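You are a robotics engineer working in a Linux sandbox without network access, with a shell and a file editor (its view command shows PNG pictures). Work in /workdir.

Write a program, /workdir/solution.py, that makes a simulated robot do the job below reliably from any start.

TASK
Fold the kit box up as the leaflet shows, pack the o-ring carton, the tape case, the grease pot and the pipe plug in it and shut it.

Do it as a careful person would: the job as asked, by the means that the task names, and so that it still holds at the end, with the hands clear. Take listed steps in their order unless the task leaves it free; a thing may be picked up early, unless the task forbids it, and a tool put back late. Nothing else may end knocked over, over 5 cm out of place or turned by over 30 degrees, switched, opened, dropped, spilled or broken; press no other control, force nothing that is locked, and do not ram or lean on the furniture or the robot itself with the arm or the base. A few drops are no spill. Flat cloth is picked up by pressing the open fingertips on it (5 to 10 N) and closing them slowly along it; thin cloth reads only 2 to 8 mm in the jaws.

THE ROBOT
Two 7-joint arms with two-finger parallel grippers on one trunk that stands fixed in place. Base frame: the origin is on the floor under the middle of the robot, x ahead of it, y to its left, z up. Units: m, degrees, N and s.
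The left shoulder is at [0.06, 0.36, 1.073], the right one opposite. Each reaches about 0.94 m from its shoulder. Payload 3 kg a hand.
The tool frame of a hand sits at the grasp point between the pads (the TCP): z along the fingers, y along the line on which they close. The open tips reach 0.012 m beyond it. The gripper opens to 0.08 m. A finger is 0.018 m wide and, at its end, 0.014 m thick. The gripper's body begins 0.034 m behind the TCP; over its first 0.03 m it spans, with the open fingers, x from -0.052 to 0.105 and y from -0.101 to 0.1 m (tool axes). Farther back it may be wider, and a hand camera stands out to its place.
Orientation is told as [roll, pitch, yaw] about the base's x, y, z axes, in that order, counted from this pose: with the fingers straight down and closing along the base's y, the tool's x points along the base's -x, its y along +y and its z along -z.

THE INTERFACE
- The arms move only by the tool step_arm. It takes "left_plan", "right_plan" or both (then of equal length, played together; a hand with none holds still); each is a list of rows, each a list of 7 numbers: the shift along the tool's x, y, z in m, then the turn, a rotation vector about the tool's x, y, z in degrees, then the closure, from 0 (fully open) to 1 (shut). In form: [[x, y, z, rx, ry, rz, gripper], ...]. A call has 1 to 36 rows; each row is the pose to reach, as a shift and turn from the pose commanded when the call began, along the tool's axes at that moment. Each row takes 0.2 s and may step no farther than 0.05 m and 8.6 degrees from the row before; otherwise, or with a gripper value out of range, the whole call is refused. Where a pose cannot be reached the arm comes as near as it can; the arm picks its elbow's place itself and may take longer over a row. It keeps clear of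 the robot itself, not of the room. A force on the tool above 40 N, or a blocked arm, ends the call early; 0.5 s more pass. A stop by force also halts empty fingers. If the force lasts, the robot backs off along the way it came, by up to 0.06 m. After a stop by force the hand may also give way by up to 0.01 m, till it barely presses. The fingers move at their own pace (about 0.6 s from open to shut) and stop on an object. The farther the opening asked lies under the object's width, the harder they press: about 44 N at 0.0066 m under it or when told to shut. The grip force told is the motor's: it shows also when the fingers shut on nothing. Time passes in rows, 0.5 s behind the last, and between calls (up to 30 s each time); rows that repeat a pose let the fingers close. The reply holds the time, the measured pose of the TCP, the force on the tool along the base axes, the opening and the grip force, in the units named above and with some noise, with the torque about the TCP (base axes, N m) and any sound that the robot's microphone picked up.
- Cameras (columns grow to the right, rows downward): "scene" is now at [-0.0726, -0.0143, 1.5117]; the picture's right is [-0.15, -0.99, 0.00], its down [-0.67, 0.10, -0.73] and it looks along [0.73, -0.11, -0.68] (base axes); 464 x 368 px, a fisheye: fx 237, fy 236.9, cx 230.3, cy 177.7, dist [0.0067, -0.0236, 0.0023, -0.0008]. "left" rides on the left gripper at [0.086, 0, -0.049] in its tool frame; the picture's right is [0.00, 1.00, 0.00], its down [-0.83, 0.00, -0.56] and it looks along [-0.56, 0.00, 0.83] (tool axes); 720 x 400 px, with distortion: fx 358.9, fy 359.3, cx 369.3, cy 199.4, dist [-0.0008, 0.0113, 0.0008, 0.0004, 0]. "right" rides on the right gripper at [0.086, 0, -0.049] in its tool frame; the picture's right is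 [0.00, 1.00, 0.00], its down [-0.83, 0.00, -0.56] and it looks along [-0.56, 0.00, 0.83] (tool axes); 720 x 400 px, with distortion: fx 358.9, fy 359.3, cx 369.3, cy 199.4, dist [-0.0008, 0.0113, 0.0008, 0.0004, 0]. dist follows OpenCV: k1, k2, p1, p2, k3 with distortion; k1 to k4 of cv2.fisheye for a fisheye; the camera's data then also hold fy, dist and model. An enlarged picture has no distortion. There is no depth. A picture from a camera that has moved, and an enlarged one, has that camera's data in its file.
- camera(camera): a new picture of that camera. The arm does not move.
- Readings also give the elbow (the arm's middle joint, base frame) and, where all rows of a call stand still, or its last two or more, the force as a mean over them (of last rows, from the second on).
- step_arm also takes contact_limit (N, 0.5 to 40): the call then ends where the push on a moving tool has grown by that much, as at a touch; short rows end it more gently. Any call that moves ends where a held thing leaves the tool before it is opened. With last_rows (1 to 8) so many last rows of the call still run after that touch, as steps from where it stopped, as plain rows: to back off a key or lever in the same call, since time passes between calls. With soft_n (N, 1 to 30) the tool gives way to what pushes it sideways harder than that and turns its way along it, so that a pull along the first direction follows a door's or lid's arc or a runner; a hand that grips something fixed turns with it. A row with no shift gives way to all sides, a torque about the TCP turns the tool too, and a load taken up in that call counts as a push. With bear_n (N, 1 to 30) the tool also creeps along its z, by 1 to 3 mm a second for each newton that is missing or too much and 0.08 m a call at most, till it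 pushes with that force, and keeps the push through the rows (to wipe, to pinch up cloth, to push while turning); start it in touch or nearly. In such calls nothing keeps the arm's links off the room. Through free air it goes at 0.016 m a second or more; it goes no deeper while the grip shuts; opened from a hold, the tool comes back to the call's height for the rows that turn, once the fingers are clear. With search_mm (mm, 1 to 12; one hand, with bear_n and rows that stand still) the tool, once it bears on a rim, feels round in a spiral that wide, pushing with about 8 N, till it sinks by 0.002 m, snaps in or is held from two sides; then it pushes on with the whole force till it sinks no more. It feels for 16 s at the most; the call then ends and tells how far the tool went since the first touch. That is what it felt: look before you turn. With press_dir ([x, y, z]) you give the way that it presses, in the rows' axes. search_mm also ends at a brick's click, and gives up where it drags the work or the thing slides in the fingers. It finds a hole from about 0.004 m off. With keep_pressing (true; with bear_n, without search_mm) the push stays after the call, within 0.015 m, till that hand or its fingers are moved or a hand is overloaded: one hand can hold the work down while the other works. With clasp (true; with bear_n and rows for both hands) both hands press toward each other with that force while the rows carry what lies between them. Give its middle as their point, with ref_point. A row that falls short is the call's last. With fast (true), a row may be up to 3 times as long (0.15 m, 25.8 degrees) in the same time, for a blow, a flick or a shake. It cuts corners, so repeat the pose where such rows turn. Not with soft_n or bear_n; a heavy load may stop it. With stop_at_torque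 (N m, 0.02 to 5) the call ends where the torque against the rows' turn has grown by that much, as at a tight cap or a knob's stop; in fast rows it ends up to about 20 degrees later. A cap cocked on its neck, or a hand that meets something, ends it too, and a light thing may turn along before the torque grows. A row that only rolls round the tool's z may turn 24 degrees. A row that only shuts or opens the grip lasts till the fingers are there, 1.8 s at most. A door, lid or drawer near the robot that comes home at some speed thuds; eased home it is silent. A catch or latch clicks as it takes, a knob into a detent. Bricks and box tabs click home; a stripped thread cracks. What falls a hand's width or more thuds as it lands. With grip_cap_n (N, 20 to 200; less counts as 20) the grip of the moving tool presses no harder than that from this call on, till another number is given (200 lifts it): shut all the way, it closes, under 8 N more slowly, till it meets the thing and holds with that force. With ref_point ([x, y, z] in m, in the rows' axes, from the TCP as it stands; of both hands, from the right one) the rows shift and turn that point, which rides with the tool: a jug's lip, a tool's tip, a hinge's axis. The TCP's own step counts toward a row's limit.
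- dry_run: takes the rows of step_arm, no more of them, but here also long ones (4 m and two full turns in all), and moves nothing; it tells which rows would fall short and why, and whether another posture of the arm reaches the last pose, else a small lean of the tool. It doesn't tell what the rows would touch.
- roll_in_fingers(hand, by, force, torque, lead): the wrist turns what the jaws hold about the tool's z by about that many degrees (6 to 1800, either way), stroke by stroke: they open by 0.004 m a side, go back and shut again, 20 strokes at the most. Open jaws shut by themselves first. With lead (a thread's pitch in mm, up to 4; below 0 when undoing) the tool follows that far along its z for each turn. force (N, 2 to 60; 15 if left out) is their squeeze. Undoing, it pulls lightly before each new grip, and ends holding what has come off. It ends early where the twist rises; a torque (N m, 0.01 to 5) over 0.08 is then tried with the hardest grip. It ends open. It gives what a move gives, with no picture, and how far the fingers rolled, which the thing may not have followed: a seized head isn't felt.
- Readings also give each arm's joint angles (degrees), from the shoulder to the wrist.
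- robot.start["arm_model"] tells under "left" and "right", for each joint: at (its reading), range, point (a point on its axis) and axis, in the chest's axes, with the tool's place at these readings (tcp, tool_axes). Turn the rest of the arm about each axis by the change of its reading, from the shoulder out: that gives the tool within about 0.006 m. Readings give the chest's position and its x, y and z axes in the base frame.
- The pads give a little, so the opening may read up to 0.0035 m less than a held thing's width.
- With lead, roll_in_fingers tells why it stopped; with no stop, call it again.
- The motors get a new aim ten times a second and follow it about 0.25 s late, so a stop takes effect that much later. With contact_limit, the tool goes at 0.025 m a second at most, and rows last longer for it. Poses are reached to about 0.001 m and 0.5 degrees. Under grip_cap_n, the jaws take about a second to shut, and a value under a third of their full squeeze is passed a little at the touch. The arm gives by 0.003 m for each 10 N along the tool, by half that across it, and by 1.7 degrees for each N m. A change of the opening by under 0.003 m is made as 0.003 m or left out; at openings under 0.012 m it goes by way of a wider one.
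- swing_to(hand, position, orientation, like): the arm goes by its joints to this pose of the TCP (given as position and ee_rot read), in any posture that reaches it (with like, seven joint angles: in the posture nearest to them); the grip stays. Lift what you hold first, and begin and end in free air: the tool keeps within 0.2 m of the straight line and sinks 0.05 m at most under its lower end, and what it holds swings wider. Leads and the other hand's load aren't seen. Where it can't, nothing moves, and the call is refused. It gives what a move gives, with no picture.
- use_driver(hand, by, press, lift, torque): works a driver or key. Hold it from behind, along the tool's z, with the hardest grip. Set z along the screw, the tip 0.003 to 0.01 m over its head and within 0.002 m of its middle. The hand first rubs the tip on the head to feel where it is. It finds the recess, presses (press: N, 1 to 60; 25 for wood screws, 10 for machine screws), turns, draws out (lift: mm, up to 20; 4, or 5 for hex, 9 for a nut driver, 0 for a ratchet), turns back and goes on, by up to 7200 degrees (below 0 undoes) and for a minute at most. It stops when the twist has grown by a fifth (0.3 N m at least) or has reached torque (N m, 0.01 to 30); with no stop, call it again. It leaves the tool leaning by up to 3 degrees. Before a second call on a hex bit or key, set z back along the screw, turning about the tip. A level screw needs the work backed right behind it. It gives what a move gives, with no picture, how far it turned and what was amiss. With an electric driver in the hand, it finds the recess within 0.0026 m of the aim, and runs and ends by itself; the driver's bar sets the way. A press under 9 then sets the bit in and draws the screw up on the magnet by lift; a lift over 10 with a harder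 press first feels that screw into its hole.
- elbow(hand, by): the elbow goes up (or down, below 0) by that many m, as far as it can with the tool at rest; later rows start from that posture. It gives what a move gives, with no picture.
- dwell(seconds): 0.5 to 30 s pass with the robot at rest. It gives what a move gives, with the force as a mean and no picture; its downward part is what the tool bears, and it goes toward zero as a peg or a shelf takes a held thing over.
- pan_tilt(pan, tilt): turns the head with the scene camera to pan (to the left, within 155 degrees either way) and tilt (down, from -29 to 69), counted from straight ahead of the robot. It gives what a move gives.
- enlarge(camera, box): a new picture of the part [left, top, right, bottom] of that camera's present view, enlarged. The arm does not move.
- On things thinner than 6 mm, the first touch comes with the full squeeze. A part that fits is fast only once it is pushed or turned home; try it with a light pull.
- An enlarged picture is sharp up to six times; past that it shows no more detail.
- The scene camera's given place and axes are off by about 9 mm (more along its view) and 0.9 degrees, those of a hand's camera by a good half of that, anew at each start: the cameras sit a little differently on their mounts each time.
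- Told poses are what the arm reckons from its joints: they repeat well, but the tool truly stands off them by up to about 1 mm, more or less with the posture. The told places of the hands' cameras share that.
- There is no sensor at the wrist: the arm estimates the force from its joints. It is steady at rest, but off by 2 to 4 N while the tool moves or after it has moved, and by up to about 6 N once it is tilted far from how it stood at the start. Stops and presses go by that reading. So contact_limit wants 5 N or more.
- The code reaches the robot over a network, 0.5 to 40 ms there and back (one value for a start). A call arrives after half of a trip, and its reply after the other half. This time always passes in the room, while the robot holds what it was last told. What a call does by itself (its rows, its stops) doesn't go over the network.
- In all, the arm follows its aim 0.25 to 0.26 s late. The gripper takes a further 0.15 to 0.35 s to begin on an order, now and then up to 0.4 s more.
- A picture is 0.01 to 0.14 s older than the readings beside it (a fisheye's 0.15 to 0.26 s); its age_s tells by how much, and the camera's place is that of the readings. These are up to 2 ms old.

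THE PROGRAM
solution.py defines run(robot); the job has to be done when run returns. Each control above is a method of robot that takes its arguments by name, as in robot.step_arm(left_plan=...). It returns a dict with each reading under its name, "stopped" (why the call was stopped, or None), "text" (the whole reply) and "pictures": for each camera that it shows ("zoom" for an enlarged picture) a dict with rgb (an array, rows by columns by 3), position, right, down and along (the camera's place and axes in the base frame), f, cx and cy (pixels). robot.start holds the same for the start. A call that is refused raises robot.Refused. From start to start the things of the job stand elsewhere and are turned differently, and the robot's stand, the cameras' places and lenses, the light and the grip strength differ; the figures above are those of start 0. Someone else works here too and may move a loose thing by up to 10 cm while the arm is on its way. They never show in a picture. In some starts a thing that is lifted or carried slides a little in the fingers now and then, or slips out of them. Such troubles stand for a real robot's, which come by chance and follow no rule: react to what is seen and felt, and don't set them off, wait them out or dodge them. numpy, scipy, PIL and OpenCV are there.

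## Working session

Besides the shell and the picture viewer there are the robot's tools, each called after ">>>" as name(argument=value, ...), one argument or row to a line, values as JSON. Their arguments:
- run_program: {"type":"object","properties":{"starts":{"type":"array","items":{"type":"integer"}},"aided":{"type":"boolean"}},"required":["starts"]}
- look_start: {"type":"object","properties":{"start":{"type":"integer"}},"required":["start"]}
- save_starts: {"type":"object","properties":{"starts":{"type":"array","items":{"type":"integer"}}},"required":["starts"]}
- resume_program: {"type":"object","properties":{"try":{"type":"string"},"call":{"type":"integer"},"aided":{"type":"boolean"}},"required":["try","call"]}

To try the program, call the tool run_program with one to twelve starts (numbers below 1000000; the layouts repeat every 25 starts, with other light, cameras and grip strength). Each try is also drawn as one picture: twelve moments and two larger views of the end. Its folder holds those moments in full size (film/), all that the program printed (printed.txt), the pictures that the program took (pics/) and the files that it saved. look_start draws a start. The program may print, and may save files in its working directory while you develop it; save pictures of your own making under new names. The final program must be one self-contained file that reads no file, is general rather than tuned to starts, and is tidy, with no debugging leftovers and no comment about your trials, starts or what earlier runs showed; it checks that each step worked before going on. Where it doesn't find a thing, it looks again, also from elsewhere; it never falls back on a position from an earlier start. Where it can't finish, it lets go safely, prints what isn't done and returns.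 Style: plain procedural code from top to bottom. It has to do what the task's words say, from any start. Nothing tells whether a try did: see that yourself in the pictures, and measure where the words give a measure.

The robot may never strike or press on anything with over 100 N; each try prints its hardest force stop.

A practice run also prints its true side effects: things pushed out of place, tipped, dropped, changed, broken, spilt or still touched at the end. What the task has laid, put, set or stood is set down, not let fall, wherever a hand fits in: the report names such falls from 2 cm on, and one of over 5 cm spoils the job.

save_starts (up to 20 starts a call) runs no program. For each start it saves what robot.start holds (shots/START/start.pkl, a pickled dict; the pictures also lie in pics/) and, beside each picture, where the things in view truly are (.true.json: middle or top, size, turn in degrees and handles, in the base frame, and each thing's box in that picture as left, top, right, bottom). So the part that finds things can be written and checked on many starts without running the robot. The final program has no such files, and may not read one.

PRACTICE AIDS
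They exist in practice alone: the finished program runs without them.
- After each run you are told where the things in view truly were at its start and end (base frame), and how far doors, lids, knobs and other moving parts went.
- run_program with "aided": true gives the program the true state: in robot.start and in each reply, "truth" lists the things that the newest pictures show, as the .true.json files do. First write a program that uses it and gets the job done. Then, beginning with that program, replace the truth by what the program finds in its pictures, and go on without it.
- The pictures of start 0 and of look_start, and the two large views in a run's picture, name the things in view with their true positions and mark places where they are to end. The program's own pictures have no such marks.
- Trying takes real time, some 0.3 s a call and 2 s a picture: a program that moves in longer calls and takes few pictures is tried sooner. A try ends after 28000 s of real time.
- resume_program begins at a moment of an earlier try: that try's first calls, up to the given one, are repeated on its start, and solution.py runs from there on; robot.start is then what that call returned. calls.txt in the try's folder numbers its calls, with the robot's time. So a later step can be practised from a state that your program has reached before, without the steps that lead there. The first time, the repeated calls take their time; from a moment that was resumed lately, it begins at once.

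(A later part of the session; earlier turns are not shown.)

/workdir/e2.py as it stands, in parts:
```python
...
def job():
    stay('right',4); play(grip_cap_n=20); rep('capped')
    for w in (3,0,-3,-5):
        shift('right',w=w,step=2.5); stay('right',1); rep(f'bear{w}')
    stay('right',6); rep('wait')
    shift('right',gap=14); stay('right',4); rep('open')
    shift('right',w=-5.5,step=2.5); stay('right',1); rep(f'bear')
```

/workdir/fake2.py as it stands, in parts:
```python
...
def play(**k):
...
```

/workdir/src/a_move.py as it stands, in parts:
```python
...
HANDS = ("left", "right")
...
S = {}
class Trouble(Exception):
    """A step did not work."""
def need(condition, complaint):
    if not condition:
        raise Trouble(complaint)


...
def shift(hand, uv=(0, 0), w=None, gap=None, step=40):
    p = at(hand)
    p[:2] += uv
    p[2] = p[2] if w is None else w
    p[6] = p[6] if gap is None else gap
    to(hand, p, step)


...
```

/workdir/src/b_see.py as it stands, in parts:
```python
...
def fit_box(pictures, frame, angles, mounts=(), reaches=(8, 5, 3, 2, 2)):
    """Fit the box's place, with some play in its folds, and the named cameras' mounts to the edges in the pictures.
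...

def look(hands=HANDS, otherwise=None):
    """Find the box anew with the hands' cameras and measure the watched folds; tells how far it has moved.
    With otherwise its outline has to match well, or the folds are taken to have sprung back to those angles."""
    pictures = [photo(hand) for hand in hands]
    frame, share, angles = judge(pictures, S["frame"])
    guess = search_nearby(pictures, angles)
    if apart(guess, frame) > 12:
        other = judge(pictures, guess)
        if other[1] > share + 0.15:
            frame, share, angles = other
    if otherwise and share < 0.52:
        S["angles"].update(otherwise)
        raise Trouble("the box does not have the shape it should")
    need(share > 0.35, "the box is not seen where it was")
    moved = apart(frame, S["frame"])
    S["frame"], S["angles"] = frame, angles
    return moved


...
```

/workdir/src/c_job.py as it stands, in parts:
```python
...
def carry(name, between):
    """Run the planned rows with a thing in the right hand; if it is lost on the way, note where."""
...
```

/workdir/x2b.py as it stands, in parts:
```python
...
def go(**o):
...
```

```bash
cd /workdir && sed -n 441,860p src/c_job.py
```

```text
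def lid_pose(wall, total, radius, back=0):
    """The open left hand with the corner of one finger on the outside of the lid."""
    x, w = lid_point(wall, total, radius) - (1.5 * sin(total) + back, 1.5 * cos(total))
    return pose((x - 9 * cos(18), -110), w - 9 * sin(18), 0, (-18, 0))


def flap_grip(total, lean, gap=0, out=20):
    """The left hand on the flap when the lid stands at total from flat."""
    x, w = lid_point(total - min(total / 4, 7), total) + out * np.array([sin(lean), cos(lean)])
    return pose((x, 40), w, -90, (lean, 0), gap)


def wall_grip(gap):
    return pose((45, -86.5), 26, 180, (23, 0), gap)


def pinch_wall():
    """Plan to take the left side wall in the right hand, and to bring the box back if it has left its working place."""
    to("right", wall_grip(36), 25)
    stay("right")
    to("right", wall_grip(0))
    stay("right", 6)
    if apart(S["frame"], home()) > 35:
        slide_home()
        sync()


def leave_wall():
    shift("right", gap=30)
    stay("right", 3)
    shift("right", (8, 0), 90, step=25)
    to("right", pose((70, 0), 120, 180))


def swing_lid(total, lean):
    """Plan one step of the lid's swing; the box slides back under a high lid to keep the arms apart."""
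    slide = np.array([np.interp(total, [45, 88], [0, -60]), 0, 0, 0, 0, 0, 0])
    to("left", flap_grip(total, lean) + slide)
    to("right", wall_grip(0) + slide)
    sync()


def lift_lid():
    """Swing the lid upright by its flap, which starts the crease of the back wall."""
    start = angle("back wall") + angle("lid")
    lean = np.clip(start + angle("flap") - 90, -5, 30)
    to("left", flap_grip(start, lean, 44), 25)
    stay("left")
    to("left", flap_grip(start, lean))
    stay("left", 6)
    go()
    need(min(opening(hand) for hand in HANDS) > 1.5, "the flap or the side wall is not in the fingers")
    for total in np.linspace(start, 88, 14)[1:]:
        swing_lid(total, np.clip(0.7 * total - 5, lean, 30))
    stay("left", 10)
    S["angles"].update({"back wall": 38, "lid": 6, "flap": 70})
    go()
    need(opening("left") > 1.5, "the flap slipped out of the fingers")
    for total in np.linspace(88, 45, 8)[1:]:
        swing_lid(total, np.interp(total, [45, 88], [20, 30]))
    to("left", flap_grip(45, 20, 40))
    stay("left", 4)
    to("left", flap_grip(45, 20, 40, 62), 20)


def get_behind_lid():
    """Plan to take the left hand round the open lid's end and under it."""
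    if at("left")[2] > 100:
        to("left", pose((-285, -110), 195, 0))
        to("left", pose((-285, -110), 20, 0, (-5, 0)), 35)


def fold_back_wall():
    """While the right hand holds a side wall, the left one lifts the lid and then pushes the back wall upright."""
    S["watched"] = [("back wall", 0, 100), ("lid", 0, 100)]
    start = angle("back wall") + angle("lid")
    approach(flap_grip(start, -5, 44, 85), wall_grip(36))
    pinch_wall()
    if angle("back wall") + angle("lid") < 30:
        lift_lid()
    get_behind_lid()
    for total in np.linspace(30, 90, 9):
        lean, below = np.interp(total, [30, 70], [8, 18]), np.interp(total, [30, 90], [78, 100])
        x, w = lid_point(total * 0.9, total)
        x += (below - 33 * sin(lean)) * sin(lean) / cos(lean) - 33 * cos(lean)
        to("left", pose((x, -110), w - below, 0, (-lean, 0)), 22)
    for wall in (80, 86, 92):
        to("left", lid_pose(wall, np.interp(wall, [74, 92], [92, 120]), 42), 12)
    stay("left", 10)
    to("left", lid_pose(50, 80, 45, 8), 10)
    shift("left", (-90, 0), step=25)
    sync()
    leave_wall()
    S["angles"].update({"back wall": 41, "lid": 11, "flap": 68})
    go()
    look()
    need(angle("back wall") + angle("lid") > 30, "the back wall fell flat again")
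    S["watched"] = []


def closing_pose(total):
    return lid_pose(90, total, np.interp(total, [120, 160], [42, 85]))


def shut():
    """The left hand swings the lid over while the right one backs the box and then tucks the flap in."""
    to("right", pose((70, 0), 120, 180))
    go()
    need(look(["right"]) < 20, "the box has moved")
    S["watched"] = [("back wall", 30, 100), ("lid", 0, 100)]
    get_behind_lid()
    to("left", lid_pose(50, 80, 45, 8), 20)
    for u, w, step in ((100, 70, 25), (100, 38, 25), (88, 38, 5)):
        to("right", pose((u, -110), w, 180, (20, 0)), step)
    sync()
    for wall in np.linspace(50, 92, 7)[1:]:
        to("left", lid_pose(wall, np.interp(wall, [42, 92], [90, 120]), 40))
    for total in np.linspace(125, 160, 8):
        to("left", closing_pose(total), 8)
    go()
    to("right", pose((125, -110), 38, 180, (20, 0)), 15)
    to("right", pose((125, 10), 57, 180, (8, 0)), 30)
    to("right", pose((76, 10), 57, 180, (8, 0)), 7)
    stay("right")
    sync()
    to("left", closing_pose(169), 3)
    stay("left", 2)
    go()
    to("right", pose((112, 10), 65, 180, (8, 0)), 12)
    sync()
    to("left", closing_pose(184), 3)
    stay("left", 20)
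    go()
    shift("left", w=60, step=3)
    shift("left", w=100, step=20)
    to("left", pose((-170, 0), 130, 0))
    sync()
    to("right", pose((130, 0), 100, 180))
    S["angles"].update({"back wall": 87, "lid": 91, "flap": 88})
    go()
    look(HANDS, {"back wall": 57, "lid": 50, "flap": 65})
    need(angle("back wall") + angle("lid") >= 174, "the lid sprang open")


# ---------------------------------------------------------------- packing

def stretch(p):
    """How far the right wrist lies from its shoulder in a pose of the base frame."""
    tcp, axes = tool(p)
    x, y, z = (RIGHT_SHOULDER - 1000 * tcp) @ axes
    return np.hypot(np.hypot(x, y) - 88, z + 210)


def grip_pose(place, yaw, gap):
    """The right hand round a thing, in the base frame, leaning back as far as the arm's reach asks for."""
    back = turned((1, 0), yaw)
    poses = [pose(place - 6.5 * sin(lean) * back, 11 + 6 * sin(lean), yaw, lean * back, gap) for lean in range(45)]
    return min(poses, key=lambda p: max(stretch(p), 702))


def outside(places):
    """How far places lie outside the middle line of the box's walls; below 0 within it."""
    u, v = turned(places - S["frame"][:2], -S["frame"][2]).T
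    return np.maximum(abs(u + 2) - 74.5, abs(v) - 86.5)


def hindrance(p, name):
    """How near (mm under a margin) the low parts of the hand come to the other things and the box's walls."""
    tcp, axes = tool(p)
    parts = [(x, side * (p[6] / 2 + thick), z) for x in (-9, 9) for side in (-1, 1) for thick, z in ((14, 12), (14, -6), (24, -26))]
    parts += [(x, y, z) for x, z in ((-52, -34), (-38, -34), (-52, -50)) for y in (-15, 0, 15)]
    parts = 1000 * tcp + parts @ axes.T
    low, middling = (parts[parts[:, 2] < TABLE + height, :2] for height in (31, 53))
    margins = [thing.size[0] / 2 + 6 - np.linalg.norm(low - thing.place, axis=1).min()
               for other, thing in S["things"].items() if other != name]
    margins.append(6 - np.min(outside(middling) * np.sign(outside(p[:2]))))
    return np.maximum(margins, 0).sum()


def plan_grip(name):
    """The best way to take a thing: the hand's pose (base frame), and the thing's size between the jaws and across."""
    thing = S["things"][name]
    length, width = thing.size[:2]
    easiest = bearing(thing.place) - 8 if outside(thing.place) > 0 else S["frame"][2] + 180
    ways = [(easiest + off, 0, width, length) for off in range(-48, 21, 4)]
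    if length > width:
        ways = [(easiest + (thing.turn + quarter + askew - easiest + 152) % 180 - 152, abs(askew) + quarter / 15, *sizes)
                for quarter, sizes in ((0, (width, length)), (90, (length, width))) for askew in range(-24, 25, 8)]
    plans = []
    for yaw, awkward, between, across in ways:
        for tight in (0, 12):
            p = grip_pose(thing.place, yaw, min(between + (32 if thing.roll else 22) + awkward - tight, 80))
            cost = awkward + tight + 10 * max(stretch(p) - 704, 0) + 5 * hindrance(p, name)
            cost += (abs(yaw - easiest) + np.hypot(*p[4:6])) / 5 + 100 * (yaw < easiest - 68)
            plans.append((cost, p, between, across))
    return min(plans, key=lambda plan: plan[0])[1:]


def spot(picture, name, near, radius, tumbled=False):
    """Note where a picture shows a thing; tells whether it does. In the box the walls may hide some of it."""
    fit, place, turn, roll = find_thing(picture, name, near, radius, tumbled)
    if fit < 0.5 or fit < 0.68 and outside(place) > 0:
        return False
    if fit < 0.85 and any(np.linalg.norm(place - S["things"][other].place) < 24 for other in S["packed"]):
        return False
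    S["things"][name] = SimpleNamespace(place=place, turn=turn, roll=roll, size=thing_size(name, roll))
    return True


def seen_in_box(name):
    """Look into the box, if need be from several places; tells whether the thing lies in it."""
    for uv in ((20, 0), (-10, -35), (-10, 35)):
        over("right", pose(uv, 150, 180))
        go()
        if spot(photo("right"), name, S["frame"][:2], 110, S["attempt"] > 0):
            return outside(S["things"][name].place) < 0
    return False


def seek(name):
    """Look for a thing where it was last seen or on the tray, then round about, toward the box and in it."""
    first = before_box(280) if S["tray"] is None else S["tray"]
    if name in S["things"]:
        first = S["things"].pop(name).place
    if outside(first) < 0 and seen_in_box(name):
        return
    around = [first + turned((110, 0), a) for a in range(0, 360, 90)]
    for place in [first, *around, before_box(140), before_box(280), before_box(60, 160)]:
        over("right", viewing_pose(place))
        go()
        picture = photo("right")
        for other in THINGS:
            if other not in S["packed"]:
                spot(picture, other, place, 220, other == name and S["attempt"] > 0)
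        if name in S["things"]:
            return
    need(seen_in_box(name), f"the {name} was not found")


def back_from(grip, height):
    """The pose this far back from a grip, in the box's frame."""
    return to_frame(grip + (*grip[4:6] * height / 70, height, 0, 0, 0, 0))


def aim_at(name):
    """Hover over a thing and look, till it stays where it is; gives the plan to take it. A thing in the box, or one
    that does not show from so near, is looked at from higher up."""
    for _ in range(4):
        grip, place = plan_grip(name)[0], S["things"][name].place
        over("right", back_from(grip, 70))
        go()
        if outside(place) < 0 or not spot(photo("right"), name, place, 130, S["attempt"] > 0):
            seek(name)
        if np.linalg.norm(S["things"][name].place - place) < 8:
            return plan_grip(name)
    raise Trouble(f"the {name} keeps moving")


def pick(name, grip, between):
    """Feel down round a thing and close on it gently."""
    over("right", back_from(grip, 70))
    to("right", back_from(grip, S["things"][name].size[2] + 2), 20)
    go()
    to("right", to_frame(grip), 5)
    play(contact_limit=12)
    need(measured("right")[2] < grip[2] + 5, f"the fingers do not get round the {name}")
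    shift("right", gap=0)
    stay("right", 8)
    go(grip_cap_n=20)
    need(abs(opening("right") - between) < 6, f"the {name} is not in the fingers")
    S["taken_at"] = grip


def hanging_pose(uv, height, grip, across, tilt):
    """The upright hand with the thing tilted by tilt and its low edge this high over where it lies at uv in the box."""
    held = np.array([-across / 2, grip[2] + 6.5 * cos(np.hypot(*grip[4:6])) - 3.5])
    u, w = turned(held, -tilt) + (across / 2, 3 - 6.5 + height)
    return pose(np.add(uv, (u, 0)), w, 180, gap=0)


def carry(name, between):
    """Run the planned rows with a thing in the right hand; if it is lost on the way, note where."""
    ran = play()
    if abs(opening("right") - between) > 6:
        S["things"][name].place = measured("right")[:2]
        raise Trouble(f"the {name} slipped out of the fingers")
    need(ran, f"the way of the {name} is blocked")


def move_in(name, grip, between, across):
    """Carry a thing low to the box, over the front wall and down to its place. Taken with a leaning hand it hangs
    tilted, and comes level as it is set down."""
    u, v = THINGS[name][3]
    tilt = np.hypot(*grip[4:6])
    hang = (grip, across, tilt)
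    shift("right", w=grip[2] + 32, step=15)
    if outside(grip[:2]) > 0:
        if outside(grip[:2]) > 100:
            to("right", hanging_pose((140 + across / 2, v), 32, *hang))
        else:
            shift("right", w=grip[2] + 62, step=15)
        to("right", hanging_pose((100 + across / 2, v), 60, *hang), 25)
        carry(name, between)
        look()
        to("right", hanging_pose((max(u, 52 - across), v), 60, *hang), 25)
    to("right", hanging_pose((u, v), 32, *hang), 20)
    to("right", hanging_pose((u, v), 10, *hang), 12)
    carry(name, between)
    for a in np.linspace(tilt, 0, 2 + int(tilt / 8)):
        to("right", hanging_pose((u, v), -2, grip, across, a), 3)
    play(contact_limit=10 + tilt / 3)
    S["taken_at"] = None
    shift("right", gap=between + 8)
    stay("right", 4)
    shift("right", w=90, step=25)
    go(grip_cap_n=200)


def pack(name):
    """Put a thing in its place in the box. One that has fallen in stays where the fingers cannot get round it."""
    if S["attempt"] or name not in S["things"]:
        seek(name)
    grip, between, across = aim_at(name)
    if outside(grip[:2]) > 0 or hindrance(grip, name) < 8 and S["attempt"] < 3:
        pick(name, grip, between)
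        move_in(name, grip, between, across)
    need(seen_in_box(name), f"the {name} is not in the box")
    S["packed"].append(name)


# ---------------------------------------------------------------- the job

def let_go():
    """Put back what is carried, open both hands a little and take them up."""
    S["queue"] = {hand: [] for hand in HANDS}
    if S["taken_at"] is not None and opening("right") > 20:
        place = to_frame(np.append(S["taken_at"][:6], 0))
        over("right", place, 90)
        shift("right", w=place[2] + 15, step=20)
        play()
        to("right", place, 3)
        play(contact_limit=10)
    S["taken_at"] = None
    for hand in HANDS:
        shift(hand, gap=min(opening(hand) + 14, 80))
        stay(hand, 4)
        shift(hand, w=max(at(hand)[2], 100), step=15)
    play(grip_cap_n=200)


def take_stock():
    """Look the box over from high above, and bring it back if it has left its working place."""
    for hand in HANDS:
        shift(hand, w=210)
    sync()
    shift("left", (min(-200 - at("left")[0], 0), 0))
    shift("right", (max(70 - at("right")[0], 0), 0))
    sync()
    to("left", pose((-200, 0), 210, 0))
    to("right", pose((70, 0), 210, 180))
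    go()
    for hand in HANDS:
        usual_posture(hand)
    look()
    if angle("back wall") + angle("lid") < 10 and apart(S["frame"], home()) > 25:
        drag()
    elif angle("lid") < 30 and apart(S["frame"], home()) > 50:
        over("right", wall_grip(36))
        pinch_wall()
        leave_wall()
        go()
        look()


def persist(step, *arguments):
    """Try a step up to four times, letting go and looking the box over after each failure."""
    for attempt in range(4):
        S["attempt"] = attempt
        try:
            if attempt and S["corner"] is not None:
                take_stock()
            return step(*arguments)
        except (Trouble, ValueError) as trouble:
            complaint = str(trouble)
            let_go()
    raise Trouble(complaint)


STEPS = [
    ("find the blank", find_blank),
    ("measure its place", survey),
    ("slide it into reach", drag),
    ("fold up the right side wall", fold_panel, "right side"),
    ("fold up the left side wall", fold_panel, "left side"),
    ("fold in the ears", fold_ears),
    ("roll the front wall over them", fold_front_wall),
    ("fold up the lid's right wing", fold_panel, "right wing"),
    ("fold up the lid's left wing", fold_panel, "left wing"),
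    ("fold up the lid's flap", fold_flap),
    ("fold up the back wall", fold_back_wall),
    *[("pack the " + name, pack, name) for name in THINGS],
    ("shut the lid", shut),
]


def run(robot):
    cameras = ("scene", *HANDS)
    S.update(robot=robot, reply=robot.start, queue={hand: [] for hand in HANDS}, frame=np.zeros(3), angles={}, watched=[],
             mount={c: np.zeros(6) for c in cameras}, white={c: np.ones(3) for c in cameras},
             corner=None, tray=None, clicks=0, things={}, packed=[], taken_at=None)
    S["aim"] = {hand: measured(hand) for hand in HANDS}
    for k, (_, step, *arguments) in enumerate(STEPS):
        try:
            persist(step, *arguments)
        except Trouble as trouble:
            print(f"Stopped, since {trouble}. Not done: {'; '.join(later[0] for later in STEPS[k:])}.")
            return
    print("The box is folded, packed and shut.")
```

```bash
cd /workdir && cat dev2.py && cat x2.py && cat plan.py && cat t9.py && cat lg.sh
```

```text
# ======== development wrapper (not part of the solution)
import json, time, pickle, base64, traceback
np.set_printoptions(precision=1,suppress=True,linewidth=200)
LOG=open('log.txt','w'); D={'n':0,'T':{},'shown':{},'data':[],'pics':[]}
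def log(*a): print(*a,file=LOG); LOG.flush()
def short(n): return ''.join(w[0] for w in n.split()).upper() if ' ' in n else n
def fmt(v): return '['+' '.join(f'{x:.0f}' if abs(x)>30 else f'{x:.1f}' for x in v)+']'
def true_frame():
    T=D['T']; 
    if 'kit box' not in T: return None
    k=T['kit box']; return np.array([k['centre'][0]*1000,k['centre'][1]*1000,k['yaw']-90])
_call=call
def call(name,**kw):
    D['n']+=1
    try: r=_call(name,**kw)
    except Trouble as e: log('   REFUSED',D['n'],str(e)[:200]); raise
    for t in r.get('truth',[]): D['T'][t['name'].replace('kit box ','').replace('lid wing','wing').replace('lid flap','flap')]=t
    if name=='step_arm':
        s=f"#{D['n']} t={r['t']:.0f}"
        for h in HANDS:
            if h+'_plan' in kw:
                m=to_frame(measured(h,0)); F=np.append(turned(r[h+'_contact_force'][:2],-S['frame'][2]),r[h+'_contact_force'][2])
                s+=f" {h[0].upper()}{fmt(m[:3])} F[{F[0]:.0f} {F[1]:.0f} {F[2]:.0f}] g{m[6]:.1f} q{np.round(r[h+'_joint angles']).astype(int).tolist()}"
        A={n:t['now'] for n,t in D['T'].items() if 'now' in t}
        s+=' | '+' '.join(f"{short(n)}={a:.0f}" for n,a in sorted(A.items()) if abs(a-D['shown'].get(n,0))>1.5)
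        D['shown'].update({n:a for n,a in A.items() if abs(a-D['shown'].get(n,0))>1.5})
        t=true_frame()
        if t is not None: s+=f" box{fmt([*turned(t[:2]-S['frame'][:2],-S['frame'][2]),t[2]-S['frame'][2]])}"
        log(s)
        for l in r['text'].split('\n'):
            if not l.startswith(('t:','left_','right_','chest','head','left joints allow','right joints allow','stop')): log('   !',l[:230])
        if r['stopped']: log('   STOP',str(r['stopped'])[:160])
    if name=='camera':
        p=dict(r['pictures'][kw['camera']],camera=kw['camera']); p['rgb']=cv2.imencode('.png',p['rgb'])[1]
        D['data'].append(dict(n=D['n'],picture=p,truth=dict(D['T']),state=pickle.loads(dump())))
    return r
def dump(): return pickle.dumps({k:v for k,v in S.items() if k not in('robot','reply')})
_judge=judge
def judge(pictures,guess):
    D['scan']=[]; o=_judge(pictures,guess); t=true_frame()
    log(f"   look@{D['n']} moved",fmt([*turned(o[0][:2]-S['frame'][:2],-S['frame'][2]),o[0][2]-S['frame'][2]]),f'sup {o[1]:.2f}',*D['scan'],'' if t is None else 'err '+fmt(o[0]-t),'' if S['corner'] is None else f'home {apart(o[0],home()):.0f}'); return o
_scan=scan_angle
def scan_angle(pictures,frame,angles,name,low,high):
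    a,s=_scan(pictures,frame,angles,name,low,high); D['scan'].append(f"{short(name)}={a}({s:.1f})"); return a,s
_corner=find_corner
def find_corner(pictures,frame):
    c,s=_corner(pictures,frame); t=true_frame(); log('   corner',fmt(c),round(s),'sup',fmt([10*support([p],frame,{}) for p in pictures]),'' if t is None else 'err '+fmt(frame-t)); return c,s
_thing=find_thing
def find_thing(picture,name,near,radius,tumbled):
    o=_thing(picture,name,near,radius,tumbled); t=D['T'].get(name)
    log(f"   thing@{D['n']} {name} {o[0]:.2f}",'' if o[1] is None else fmt(turned(o[1]-S['frame'][:2],-S['frame'][2]))+f' {o[2]} r{o[3]}'+('' if t is None else ' err '+fmt(o[1]-np.array(t['centre'][:2])*1000)+f" z{t['centre'][2]*1000-760:.0f} tilt{t['tilt']}")); return o
_plan=plan_grip
def plan_grip(name):
    o=_plan(name); log('   grip',fmt(o[0]),o[1:],f'lean {np.hypot(*o[0][4:6]):.0f} stretch {stretch(o[0]):.0f} hind {hindrance(o[0],name):.0f}'); return o
_let_go=let_go
def let_go():
    import sys; log('TROUBLE',D['n'],sys.exc_info()[1]); _let_go()
_persist=persist
def persist(step,*a):
    k=[s[1:] for s in STEPS].index((step,*a))
    if RESUME and not D.get('resumed'):
        S.update(pickle.loads(base64.b64decode(RESUME['S']))); D['n']=RESUME['n']; D['resumed']=1
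    if RESUME and k<RESUME['k'] or k>STOP: return
    with open('states.txt','a') as f: f.write(json.dumps(dict(k=k,n=D['n'],S=base64.b64encode(dump()).decode()))+'\n')
    log(f'== {k} @{D["n"]}',STEPS[k][0])
    try: return _persist(step,*a)
    finally: pickle.dump(D['data'],open('data.pkl','wb'))
_run=run
def run(robot):
    t0=time.time()
    try: _run(robot)
    except Exception: log(traceback.format_exc()); raise
    log('real',round(time.time()-t0))

# ---- practice only: faults of my own making, to try the recoveries
import sys
LAY={0:(645,-37,68),1:(565,-74,28),2:(641,7,54),3:(546,-146,71),4:(643,-54,45),5:(543,-96,56),6:(605,-89,50),7:(549,-148,50),8:(641,16,26),9:(640,-38,38),10:(612,-35,46),11:(638,1,72),12:(611,-109,44),13:(643,-31,42),14:(666,-31,74),15:(621,-54,53),16:(643,10,68),17:(648,25,58),18:(628,-22,37),19:(618,33,25),20:(622,48,62),21:(631,-63,33),22:(541,-153,44),23:(614,39,30),24:(610,13,54)}
PLAN=__PLAN__
F={}; CNT={}
_run3=run
def run(robot):
    if not RESUME:
        k=[t for t in robot.start['truth'] if t['name']=='kit box'][0]; me=np.array([k['centre'][0]*1000,k['centre'][1]*1000,k['yaw']])
        lay=min(LAY,key=lambda l:np.linalg.norm(me-LAY[l])); F.update(PLAN.get(lay,{})); log('layout',lay,F)
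    else: F.update(PLAN.get('resume',{}))
    _run3(robot)
_p3=persist
def persist(step,*a):
    k=[s[1:] for s in STEPS].index((step,*a)); D['k']=k; CNT.clear()
    if ('push',k) in F:
        way=np.array(F.pop(('push',k)),float); log('FAULT push',way); take_stock(); old=S['frame'].copy()
        if k<=10:
            press('left',pose((-150,0),0,0),10); to('left',pose((-150+way[0],way[1]),-1,way[2]),8,3); shift('left',w=12,step=6); shift('left',w=100)
        else:
            over('right',wall_grip(36)); to('right',wall_grip(36),25); stay('right'); to('right',wall_grip(0)); stay('right',6)
            g=at('right'); S['frame']=old+(*turned(way[:2],old[2]),way[2]); to('right',g,15); shift('right',gap=30); stay('right',3); shift('right',w=100); S['frame']=old
        _go()
    return _p3(step,*a)
_go=go
def go(**o):
    f=sys._getframe(1).f_code.co_name; CNT[f]=CNT.get(f,-1)+1; key=(D['k'],f,CNT[f])
    if key in F:
        part,hand=F.pop(key); log('FAULT',key,part,hand); sync(); n=int(len(S['queue']['left'])*part)
        S['queue']={h:q[:n] for h,q in S['queue'].items()}
        if hand=='skip': return
        if hand: shift(hand,gap=20); stay(hand,4)
        _go(**o); raise Trouble('injected')
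    _go(**o)
_carry=carry
def carry(name,between):
    if name in F:
        p=F[name]
        if p[0]>125 or at('right')[0]<60:
            F.pop(name); log('FAULT drop',name,p)
            S['queue']['right']=S['queue']['right'][:3] if p[0]>125 else []
            to('right',pose(p[:2],p[2],180,gap=0)); play(); shift('right',gap=between+9); stay('right',3); shift('right',w=p[2]+25); shift('right',gap=0); stay('right',5)
    return _carry(name,between)
{
5:{'pipe plug':(45,-39,70)},
6:{(15,'shut',2):(0,'skip'),(15,'shut',3):(0,'skip')},
4:{(4,'fold_panel',0):(0.3,None)},
16:{(6,'roll_front_wall',0):(0.45,None)},
0:{('push',15):(-50,40,-12)},
23:{'tape case':(55,-28,72)},
14:{'o-ring carton':(58,27,72)},
}
from off2 import *
import multiprocessing as mp,re
def one(run):
    R=recs(run); out=[]
    L=[l for l in open(f'runs/{run}/log.txt').read().split('== 15 @')[-1].split('\n') if 'look@' in l and 'lid=' in l]
    if '== 15 @' not in open(f'runs/{run}/log.txt').read() or not L: return None
    n=int(re.search(r'look@(\d+)',L[0])[1]); P=moment(R,n-1,n); ta=tangles(R,n)
    fr,sh_=fit_box(P,S['frame'],S['angles']); A=dict(S['angles'])
    b=scan_angle(P,fr,A,'back wall',30,100); l=scan_angle(P,fr,A,'lid',0,100)
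    op=fit_box(P,fr,{**A,'back wall':52,'lid':42,'flap':68})[1]
    seen=[round(find_thing(P[1],k,fr[:2],100,False)[0],2) for k in THINGS]
    return f"{run[1:].replace('_start','_')} true {ta['back wall']:.0f} {ta['lid']:.0f} sup {sh_:.2f} open {op:.2f} BW {b[0]} {b[1]:.2f} lid {l[0]} {l[1]:.2f} {seen}"
runs=[r.split('/')[1] for a in sys.argv[1:] for r in sorted(glob.glob('runs/'+a+'*'))]
with mp.Pool(2) as pool: print(*[o for o in pool.map(one,runs) if o],sep='\n')
#!/bin/bash
# lg.sh run [grep-pattern]
for d in runs/$1*; do echo "== $d"; sed -E 's/ q\[[^]]*\]//g' $d/log.txt | grep -E "${2:-.}" | cut -c1-${3:-170}; done
```

```bash
cd /workdir && for s in 305 309; do sed -E 's/ q\[[^]]*\]//g' runs/063_start$s/log.txt | sed -n '/== 6 /,/== 7 /p' | cut -c1-200; done; for d in runs/063_start*; do sed -E 's/ q\[[^]]*\]//g' $d/log.txt | sed -n '/== 6 /,/== 7 /p' | grep -B2 -i click | grep -E "^#" | cut -c1-100; done
```

```text
== 6 @47 roll the front wall over them
#48 t=130 L[-35 91 85] F[1 -1 -1] g43.9 R[204 -45 85] F[0 -0 -0] g0.0 |  box[0.8 0.8 -0.5]
   look@50 moved [-0.0 1.0 0.1] sup 0.72 FW=0(0.6) err [-0.5 0.7 0.6] home 14
#51 t=134 L[-39 86 30] F[3 0 2] g3.0 R[203 -45 14.2] F[0 -1 -1] g0.0 | BW=7 RS=90 box[0.0 -0.9 0.4]
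#52 t=138 L[-35 86 24.2] F[-0 -0 0] g2.8 R[93 -45 93] F[0 1 -0] g0.0 | BW=0 FW=84 IW=6 RFE=89 WT=7 box[0.0 -0.9 -0.6]
   look@54 moved [-0.2 0.9 0.1] sup 0.61 FW=92(0.1) err [1.0 1.4 0.7] home 15
#55 t=143 R[70 -44 8.4] F[-1 0 3] g36.3 | FW=90 IW=57 LFE=92 LS=91 RFE=91 WT=98 box[2.2 -0.2 0.4]
#56 t=148 L[-149 70 100] F[1 -1 -0] g80.0 R[73 -45 9.8] F[-1 0 -1] g23.0 | FW=89 IW=74 LFE=90 RFE=90 WT=88 box[6.5 1.0 0.4]
#57 t=153 R[73 -45 10.2] F[1 3 3] g9.2 | IW=108 LS=88 WT=73 box[-1.3 0.6 -0.6]
#58 t=156 R[73 -44 6.5] F[-1 1 -0] g9.2 | IW=98 WT=82 box[-0.6 1.3 0.4]
   ! heard: click, click
   STOP stopped in row 10 (right hand): the force on the tool passed its limit at 40 N (the readings are from after the stop); the commanded pose is now the measured on
TROUBLE 58 a move ended early
#59 t=159 L[-149 69 100] F[1 -1 -0] g80.0 R[73 -44 100] F[1 -0 0] g23.2 |  box[-1.3 0.6 0.4]
#60 t=162 L[-200 0.5 210] F[0 1 0] g80.0 R[71 0.4 210] F[-1 -0 0] g79.8 |  box[-1.3 0.6 0.4]
   look@64 moved [-2.5 0.8 0.1] sup 0.81 FW=90(0.6) err [-0.8 0.9 -0.4] home 15
#65 t=168 L[-36 91 85] F[1 -1 -1] g43.9 R[203 -44 84] F[-0 1 0] g0.0 |  box[1.1 -0.1 0.4]
   look@67 moved [-0.3 1.4 0.3] sup 0.55 FW=90(0.5) err [0.0 2.1 -0.1] home 17
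#68 t=171 L[-39 87 30] F[2 -0 -0] g3.0 R[203 -44 13.6] F[0 1 -1] g0.0 | BW=6 box[1.5 -0.2 0.1]
#69 t=175 L[-36 87 24.1] F[0 -1 0] g3.0 R[93 -45 93] F[-1 -0 2] g0.0 | BW=-0 box[1.5 -0.2 0.1]
   look@71 moved [2.0 1.4 0.3] sup 0.65 FW=86(0.0) err [1.5 0.8 0.3] home 19
#72 t=182 R[72 -45 6.8] F[-1 1 0] g35.7 |  box[2.2 0.5 0.1]
#73 t=186 L[-150 70 100] F[2 -1 -0] g80.0 R[73 -45 9.1] F[-2 -1 0] g9.4 |  box[0.1 -0.1 0.1]
#74 t=190 R[74 -43 6.1] F[-6 -8 30] g9.4 | IW=96 WT=85 box[0.1 1.3 0.1]
#75 t=193 R[74 -43 5.5] F[-2 -5 23] g14.3 | IW=88 WT=91 box[0.1 1.3 0.1]
#76 t=201 R[73 -45 85] F[0 0 -0] g35.7 |  box[-0.3 1.0 -0.1]
   look@77 moved [-0.2 1.8 0.4] sup 0.77 FW=90(0.1) err [0.7 0.5 0.6] home 3
== 7 @77 fold up the lid's right wing
== 6 @47 roll the front wall over them
#48 t=133 L[-36 90 85] F[-1 -1 -3] g44.0 R[204 -45 85] F[1 -2 1] g0.0 |  box[1.7 -0.4 0.3]
   look@50 moved [0.6 -0.2 0.1] sup 0.73 FW=0(0.6) err [-0.6 0.9 -0.2] home 8
   look@50 moved [0.6 -0.2 0.1] sup 0.73 FW=0(0.6) err [-0.6 0.9 -0.2] home 8
#51 t=137 L[-39 86 30.0] F[2 -1 -1] g2.8 R[204 -45 14.4] F[2 -0 -1] g0.0 | BW=7 RS=90 box[1.1 -0.2 0.2]
#52 t=141 L[-35 86 24.6] F[-2 -0 -1] g2.8 R[93 -46 93] F[3 0 2] g0.0 | BW=0 FW=85 IW=5 LFE=89 RFE=89 WT=6 box[1.8 -0.9 0.2]
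   look@54 moved [0.8 1.0 0.6] sup 0.40 FW=92(0.1) err [0.6 2.1 0.4] home 10
#55 t=146 R[70 -45 9.3] F[-1 1 2] g36.4 | FW=90 IW=57 LFE=92 LS=91 RFE=91 WT=98 box[2.5 -0.2 0.2]
#56 t=151 L[-150 69 100] F[-1 -1 -1] g80.1 R[72 -45 9.4] F[-1 1 2] g9.2 | IW=107 LFE=90 LS=88 RFE=90 WT=73 box[-0.3 -0.2 0.2]
#57 t=154 R[73 -44 6.3] F[1 0 2] g9.5 | IW=99 WT=82 box[-0.3 1.2 0.2]
   ! heard: click, click
   STOP stopped in row 10 (right hand): the force on the tool passed its limit at 40 N (the readings are from after the stop); the commanded pose is now the measured on
TROUBLE 57 a move ended early
#58 t=157 L[-150 69 100] F[-1 0 -2] g80.1 R[73 -44 100] F[-1 0 -1] g23.5 |  box[-0.3 1.2 0.2]
#59 t=161 L[-200 0.2 210] F[-2 0 0] g80.1 R[70 0.4 210] F[1 -1 -1] g79.5 |  box[-0.3 1.2 0.2]
   look@63 moved [-1.5 1.5 0.5] sup 0.78 FW=90(0.6) err [-0.6 1.0 0.3] home 10
#64 t=166 L[-36 91 85] F[-1 -1 -2] g44.0 R[204 -45 85] F[-1 0 -1] g0.0 |  box[1.2 -0.3 -0.3]
   look@66 moved [-0.7 0.5 0.1] sup 0.47 FW=92(0.4) err [-0.8 1.9 0.4] home 11
#67 t=170 L[-39 86 30] F[1 -1 -0] g2.8 R[204 -45 14.0] F[0 0 -0] g0.0 | BW=7 box[1.1 -0.1 -0.4]
#68 t=173 L[-36 86 24.0] F[-2 -3 -1] g2.8 R[93 -45 93] F[0 3 0] g0.0 | BW=0 box[1.8 -0.8 -0.4]
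   look@70 moved [0.8 1.2 0.3] sup 0.46 FW=100(0.0) err [0.6 1.2 0.8] home 13
#71 t=180 R[72 -45 6.9] F[-0 -1 0] g35.8 |  box[2.6 -0.1 -0.4]
#72 t=185 L[-150 70 100] F[-1 -0 -2] g79.8 R[73 -45 9.0] F[-0 0 1] g9.2 |  box[0.4 -0.8 -0.4]
#73 t=189 R[74 -43 6.0] F[-3 -6 29] g9.5 | IW=96 WT=85 box[0.5 0.6 -0.4]
#74 t=192 R[74 -43 5.4] F[-3 -5 23] g14.3 | IW=89 WT=90 box[0.5 0.6 -0.4]
#75 t=199 R[73 -45 85] F[1 0 -1] g35.6 |  box[-0.5 -0.7 0.6]
   look@76 moved [-1.1 0.7 0.7] sup 0.72 FW=90(0.2) err [0.6 1.5 0.1] home 3
== 7 @76 fold up the lid's right wing
#57 t=153 R[73 -45 10.2] F[1 3 3] g9.2 | IW=108 LS=88 WT=73 box[-1.3 0.6 -0.6]
#58 t=156 R[73 -44 6.5] F[-1 1 -0] g9.2 | IW=98 WT=82 box[-0.6 1.3 0.4]
#56 t=151 L[-150 69 100] F[-1 -1 -1] g80.1 R[72 -45 9.4] F[-1 1 2] g9.2 | IW=107 LFE=90 LS=88 RFE=90
#57 t=154 R[73 -44 6.3] F[1 0 2] g9.5 | IW=99 WT=82 box[-0.3 1.2 0.2]
#80 t=193 L[-150 70 100] F[-1 1 2] g79.6 R[73 -45 10.0] F[0 1 1] g9.0 | IW=109 LS=88 WT=71 box[-1.2 
#81 t=196 R[73 -43 5.9] F[-2 -7 26] g9.2 | IW=100 WT=81 box[-1.2 3.1 -0.1]
#56 t=152 L[-150 70 100] F[1 1 -1] g79.9 R[73 -45 9.8] F[1 -0 2] g9.1 | IW=107 LS=88 WT=73 box[-0.9 
#57 t=155 R[73 -43 5.7] F[-3 -7 29] g9.4 | IW=100 WT=80 box[-0.9 1.5 0.6]
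#56 t=153 L[-150 70 100] F[1 1 -2] g79.4 R[73 -45 9.8] F[2 0 -2] g9.2 | IW=107 LFE=90 LS=88 WT=73 bo
#57 t=157 R[73 -44 6.7] F[-1 -9 26] g9.4 | IW=98 WT=82 box[-1.3 1.9 0.5]
#56 t=150 L[-150 70 101] F[0 -0 -2] g80.0 R[73 -45 9.0] F[-1 1 1] g9.0 | IW=108 LFE=90 LS=88 RS=88 W
#57 t=154 R[74 -44 6.6] F[-4 -7 28] g9.3 | IW=99 WT=81 box[-0.8 2.3 0.5]
#53 t=144 L[-150 69 100] F[-1 1 0] g79.8 R[73 -45 9.3] F[0 -1 -0] g9.1 | IW=109 LFE=90 WT=72 box[-0.
#54 t=148 R[74 -44 5.6] F[-3 -9 26] g9.4 | IW=99 WT=82 box[0.3 2.9 -0.2]
#56 t=150 L[-150 69 100] F[2 2 1] g79.6 R[73 -45 9.6] F[-1 -0 -1] g9.1 | IW=107 LFE=90 LS=88 RFE=90 
#57 t=153 R[73 -43 6.4] F[-4 -7 25] g9.3 | IW=99 WT=82 box[-0.4 1.5 0.2]
#59 t=156 L[-149 70 100] F[-0 -0 -1] g79.7 R[73 -45 9.1] F[0 -0 -0] g9.0 | IW=110 LFE=90 WT=70 box[-
#60 t=160 R[73 -44 5.9] F[-4 -8 27] g9.3 | IW=99 WT=82 box[-0.6 1.4 -0.1]
#56 t=152 L[-150 70 100] F[1 1 0] g79.9 R[73 -45 9.4] F[-1 1 -0] g9.2 | IW=107 LFE=90 LS=88 WT=73 bo
#57 t=155 R[73 -43 5.3] F[-4 -6 24] g9.5 | IW=99 WT=82 box[-0.7 1.0 0.3]
#64 t=172 L[-150 70 100] F[1 1 -0] g80.0 R[72 -46 9.5] F[1 0 -0] g9.2 | IW=107 LFE=90 LS=88 RFE=90 W
#65 t=175 R[73 -44 6.1] F[-2 -9 26] g9.4 | IW=100 WT=81 box[-0.5 1.6 -0.1]
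#56 t=151 L[-150 69 101] F[2 1 2] g79.8 R[72 -45 10.2] F[1 2 0] g9.2 | IW=107 LFE=90 LS=88 WT=73 box
#57 t=155 R[73 -43 5.8] F[-1 -5 25] g9.4 | IW=99 WT=82 box[-0.2 0.8 -0.2]
```

```bash
cd /workdir && for d in runs/063_start*; do sed -n '/== 11 /,/== 15 /p' $d/log.txt | grep look@ | awk '{printf "%s ", $0; print ""}' | sed -E 's/ +look@[0-9]+ moved//; s/home.*//' | tr '\n' '|' | cut -c1-330; echo; done
```

```text
 [1.0 0.2 -0.2] sup 0.53 err [-0.7 1.1 -0.1] | [-0.0 -1.0 0.7] sup 0.41 err [-1.4 0.4 0.6] | [0.1 -1.1 0.9] sup 0.38 err [-1.3 0.3 0.8] | [-0.8 0.1 -0.6] sup 0.61 err [-0.8 1.0 0.0] | [0.2 -0.6 0.3] sup 0.57 err [-1.1 0.5 0.3] | [-0.4 0.6 -0.3] sup 0.89 err [-0.9 1.2 0.0] |

 [0.6 0.2 0.1] sup 0.37 err [0.6 2.2 0.1] | [-0.3 0.0 0.2] sup 0.34 err [0.5 2.4 0.3] | [-0.3 -0.9 -0.1] sup 0.85 err [-0.2 1.8 0.1] | [-0.3 -0.1 -0.0] sup 0.76 err [-0.4 1.9 0.0] | [-0.0 -0.1 -0.1] sup 0.79 err [-0.5 0.9 -0.0] | [-0.6 0.6 0.1] sup 0.83 err [-0.5 1.8 0.1] |

 [0.5 0.0 -0.1] sup 0.52 err [-0.0 0.4 -0.3] | [1.0 -1.1 0.9] sup 0.48 err [-0.1 -1.1 0.6] | [0.9 -1.0 0.7] sup 0.49 err [-0.1 -1.0 0.4] | [-1.2 0.8 -0.9] sup 0.59 err [-0.4 0.3 -0.3] | [-0.0 -0.7 0.2] sup 0.54 err [-1.0 -0.2 -0.1] |

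 [-0.2 -1.1 0.8] sup 0.34 err [0.8 -0.3 0.6] | [0.3 -1.2 -0.1] sup 0.82 err [1.1 -0.7 -0.3] | [-0.7 -0.1 -0.0] sup 0.76 err [0.6 -0.3 -0.3] | [-0.7 0.0 0.0] sup 0.75 err [0.6 -0.2 -0.3] | [0.7 0.6 0.1] sup 0.76 err [0.4 -1.4 -0.3] | [0.7 0.5 0.0] sup 0.76 err [0.4 -1.4 -0.3] | [0.5 0.2 -0.0] sup 0.78 err [1.0 -1.6 -0.3] | [-0.8 

 [-0.0 -0.8 0.4] sup 0.48 err [0.0 -0.3 0.7] | [1.2 -0.5 1.0] sup 0.44 err [0.6 -1.4 1.7] | [-1.1 1.3 -1.5] sup 0.90 err [0.7 0.2 0.2] | [-1.1 1.3 -1.5] sup 0.90 err [0.7 0.2 0.2] | [0.5 -1.5 0.0] sup 0.90 err [0.9 0.8 0.2] | [0.3 0.2 -0.2] sup 0.90 err [0.3 0.7 -0.0] | [0.1 -0.6 -0.1] sup 0.86 err [-0.1 0.1 -0.2] | [-0.0 0.6 0.

 [1.2 -0.1 -0.1] sup 0.52 err [1.2 0.5 0.0] | [-0.2 -1.0 0.3] sup 0.45 err [-0.6 0.0 0.4] | [8.4 37 32] sup 0.04 err [32 20.9 32] | [3.7 0.0 -0.0] sup 0.59 err [0.1 -0.6 0.4] | [-0.2 0.2 0.2] sup 0.56 err [0.0 -0.3 0.5] | [-1.1 0.1 -0.7] sup 0.83 err [0.3 0.5 -0.2] |

 [0.1 0.1 -0.1] sup 0.52 err [0.4 0.3 -0.2] | [1.1 -0.6 1.3] sup 0.45 err [0.7 -0.9 1.2] | [-0.9 0.8 -1.3] sup 0.63 err [0.6 0.2 -0.2] | [-0.9 0.8 -1.3] sup 0.63 err [0.6 0.2 -0.2] | [0.5 -0.4 0.2] sup 0.50 err [0.7 -0.4 0.0] | [0.6 -0.7 0.5] sup 0.53 err [0.6 -0.6 0.3] |

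 [1.0 0.1 -0.1] sup 0.47 err [0.4 0.5 -0.2] | [-1.1 -0.9 -0.0] sup 0.89 err [-1.0 0.6 -0.2] | [0.5 -0.1 -0.1] sup 0.78 err [-0.7 0.2 -0.3] | [-1.0 -0.3 -0.1] sup 0.83 err [-0.6 -0.3 -0.4] | [-0.4 0.7 0.1] sup 0.87 err [-0.4 0.5 -0.3] | [-0.2 -0.2 -0.1] sup 0.87 err [-0.7 0.4 -0.3] |

 [0.1 -1.3 0.5] sup 0.44 err [-0.3 0.2 0.4] | [1.2 -0.0 0.4] sup 0.44 err [-0.5 -0.7 0.7] | [1.0 0.1 -0.2] sup 0.43 err [-0.5 -0.4 0.2] | [0.6 -0.7 -0.7] sup 0.53 err [0.5 -0.6 0.1] | [-1.0 0.5 0.3] sup 0.58 err [0.2 0.5 0.4] | [-0.9 0.5 0.4] sup 0.58 err [0.2 0.4 0.5] |

 [0.6 0.4 -0.0] sup 0.54 err [0.7 -0.4 0.2] | [0.1 -0.2 1.0] sup 0.43 err [0.6 -1.7 1.2] | [0.2 -0.3 1.1] sup 0.43 err [0.6 -1.8 1.3] | [-1.5 1.5 -0.9] sup 0.62 err [0.5 0.5 0.3] | [-0.4 0.2 0.0] sup 0.61 err [-0.6 0.9 0.3] |

 [0.3 -0.2 -0.1] sup 0.51 err [-0.8 -0.1 -0.0] | [-0.9 -0.0 1.1] sup 0.42 err [-0.5 -1.5 1.1] | [-0.8 -0.1 1.2] sup 0.41 err [-0.4 -1.7 1.2] | [-0.6 -0.3 -0.6] sup 0.55 err [-1.1 0.7 0.5] | [0.7 -0.0 0.3] sup 0.56 err [-0.6 0.2 0.8] |

 [0.7 -0.0 0.1] sup 0.48 err [0.5 0.4 -0.0] | [0.9 -0.9 1.0] sup 0.38 err [0.6 -0.8 0.9] | [-0.1 0.3 -0.1] sup 0.47 err [0.7 0.7 -0.1] | [-1.4 1.5 -1.0] sup 0.59 err [0.6 1.3 -0.1] | [-0.1 0.0 -0.1] sup 0.49 err [0.6 0.3 -0.2] | [-0.1 0.7 0.1] sup 0.57 err [1.0 0.8 0.0] |
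```

```bash
cd /workdir && python3 - <<'E'
import re
b=open('src/b_see.py').read(); c=open('src/c_job.py').read()
b=b.replace('''def look(hands=HANDS, otherwise=None):
    """Find the box anew with the hands' cameras and measure the watched folds; tells how far it has moved.
    With otherwise its outline has to match well, or the folds are taken to have sprung back to those angles."""''','''def look(hands=HANDS, otherwise=None, least=0.35):
    """Find the box anew with the hands' cameras and measure the watched folds; tells how far it has moved.
    Otherwise gives the angles that the folds have if they have sprung back; its outline has to match those less."""''')
b=b.replace('''    if otherwise and share < 0.52:
        S["angles"].update(otherwise)
        raise Trouble("the box does not have the shape it should")
    need(share > 0.35, "the box is not seen where it was")''','''    if otherwise and share < max(0.45, fit_box(pictures, frame, {**angles, **otherwise})[1]):
        S["angles"].update(otherwise)
        raise Trouble("the box does not have the shape it should")
    need(share > least, "the box is not seen where it was")''')
c=c.replace('''        carry(name, between)
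        look()
''','''        carry(name, between)
        look(least=0.2)
''')
c=c.replace('''        go(grip_cap_n=20)
        shift("right", w=2, step=5)''','''        play(grip_cap_n=20)
        shift("right", w=2, step=5)''')
c=c.replace('''        go(grip_cap_n=200)
        if S["clicks"] >= 2:''','''        play(grip_cap_n=200)
        if S["clicks"] >= 2:''')
c=c.replace('look(HANDS, {"back wall": 57, "lid": 50, "flap": 65})','look(HANDS, {"back wall": 52, "lid": 42, "flap": 68})')
open('src/b_see.py','w').write(b); open('src/c_job.py','w').write(c)
E
diff -r keep/src_063 src | grep -c '^>' ; sed -E 's/ q\[[^]]*\]//g' runs/063_start316/log.txt | grep -B3 -A6 "STOP" | cut -c1-200 | head -40; echo; sed -E 's/ q\[[^]]*\]//g' runs/063_start320/log.txt | sed -n '/== 13 /,/== 14 /p' | cut -c1-200
```

```text
8
   look@61 moved [-11.2 -3.3 -4.1] sup 0.14 FW=94(-0.0) err [45 -49 -0.8] home 15
   look@61 moved [-77 2.8 -3.6] sup 0.64 FW=40(0.5) err [0.1 -0.0 -0.3] home 76
#62 t=158 L[-171 -4.7 3.2] F[-3 3 1] g80.0 R[148 5.7 210] F[0 0 0] g79.8 |  box[21.1 -1.4 0.3]
   STOP stopped in row 18 (left hand): the force on the tool passed its limit at 40 N (the readings are from after the stop); the commanded pose is now the measured one
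TROUBLE 62 a move ended early
#63 t=161 L[-172 -4.5 100] F[-2 -0 2] g80.0 R[148 5.8 210] F[0 -0 0] g79.8 |  box[21.1 -1.4 0.3]
#64 t=162 L[-200 0.3 210] F[-2 -0 1] g80.0 R[70 -0.5 210] F[2 1 0] g79.8 |  box[21.1 -1.4 0.3]
   look@68 moved [20.9 -1.8 0.2] sup 0.84 FW=38(0.6) err [-0.5 -0.1 -0.1] home 55
#69 t=170 L[-140 -10.3 100] F[-3 3 1] g80.0 R[49 1.4 210] F[1 0 -0] g79.8 |  box[49 -4.4 0.1]
   look@71 moved [0.6 3.8 0.5] sup 0.88 FW=94(0.0) err [0.3 -0.1 0.4] home 8

== 13 @144 pack the grease pot
   grip [765 -248 11.0 181 -0.0 -0.0 58] (36, 36) lean 0 stretch 631 hind 0
#145 t=351 R[232 -24.6 86] F[-1 -0 2] g58.1 |  box[-1.3 0.7 0.3]
   thing@146 grease pot 0.96 [233 -25.3] 0 r0 err [0.4 -1.7] z15 tilt0
   grip [765 -249 11.0 181 -0.0 -0.0 58] (36, 36) lean 0 stretch 631 hind 0
#147 t=353 R[233 -26.2 35] F[1 0 3] g58.1 |  box[-1.3 0.7 0.3]
#148 t=354 R[233 -25.5 12.0] F[1 1 5] g58.1 |  box[-1.3 0.7 0.3]
#149 t=359 R[233 -25.5 11.7] F[1 1 4] g0.0 |  box[-1.3 0.7 0.3]
TROUBLE 149 the grease pot is not in the fingers
#150 t=363 L[-201 0.6 210] F[-0 1 1] g79.7 R[234 -26.2 101] F[0 0 2] g13.9 |  box[-1.3 0.7 0.3]
#151 t=365 L[-200 -0.1 210] F[1 0 1] g79.7 R[71 -0.5 211] F[2 -0 2] g79.9 |  box[-1.3 0.7 0.3]
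   look@155 moved [0.5 0.2 -0.0] sup 0.78 err [1.0 -1.6 -0.3] home 7
#156 t=369 R[206 -41 191] F[0 1 1] g79.9 |  box[-1.8 0.4 0.3]
   thing@157 grease pot 0.00 
   thing@157 pipe plug 0.96 [325 -42] 0 r0 err [0.3 -3.2] z15 tilt0
#158 t=370 R[283 38 191] F[-1 1 2] g79.9 |  box[-1.8 0.4 0.3]
   thing@159 grease pot 0.93 [314 19.6] 0 r0 err [1.6 -0.8] z15 tilt0
   thing@159 pipe plug 0.96 [324 -41] 0 r0 err [-0.2 -2.3] z15 tilt0
   grip [855 -275 11.4 178 -4.0 0.1 58] (36, 36) lean 4 stretch 702 hind 0
#160 t=372 R[312 16.7 87] F[-1 1 1] g58.1 |  box[-1.8 0.4 0.3]
   thing@161 grease pot 0.97 [313 18.6] 0 r0 err [0.3 -0.9] z15 tilt0
   grip [854 -275 11.4 178 -4.0 0.1 58] (36, 36) lean 4 stretch 700 hind 0
#162 t=374 R[312 16.9 36] F[-1 -0 3] g58.1 |  box[-1.8 0.4 0.3]
#163 t=375 R[314 18.8 12.2] F[1 -0 3] g58.1 |  box[-1.8 0.4 0.3]
#164 t=379 R[314 18.0 11.9] F[1 1 2] g34.8 |  box[-1.8 0.4 0.3]
#165 t=382 R[120 36 73] F[2 1 0] g34.8 |  box[-1.8 0.4 0.3]
   look@167 moved [-0.8 0.2 0.1] sup 0.81 err [0.5 -0.8 -0.2] home 7
#168 t=385 R[-36 37 22.6] F[-0 1 2] g34.8 |  box[-1.0 0.2 0.2]
#169 t=387 R[-37 37 13.1] F[-0 -1 10] g34.8 |  box[-1.0 0.2 0.2]
#170 t=390 R[-37 36 90] F[-1 1 2] g44.6 |  box[-1.0 0.2 0.2]
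#171 t=391 R[20.5 -0.4 150] F[-3 -1 1] g79.7 |  box[-1.0 0.2 0.2]
   thing@172 grease pot 0.95 [-35 38] 0 r0 err [2.1 -1.6] z14 tilt0
== 14 @172 pack the pipe plug
```

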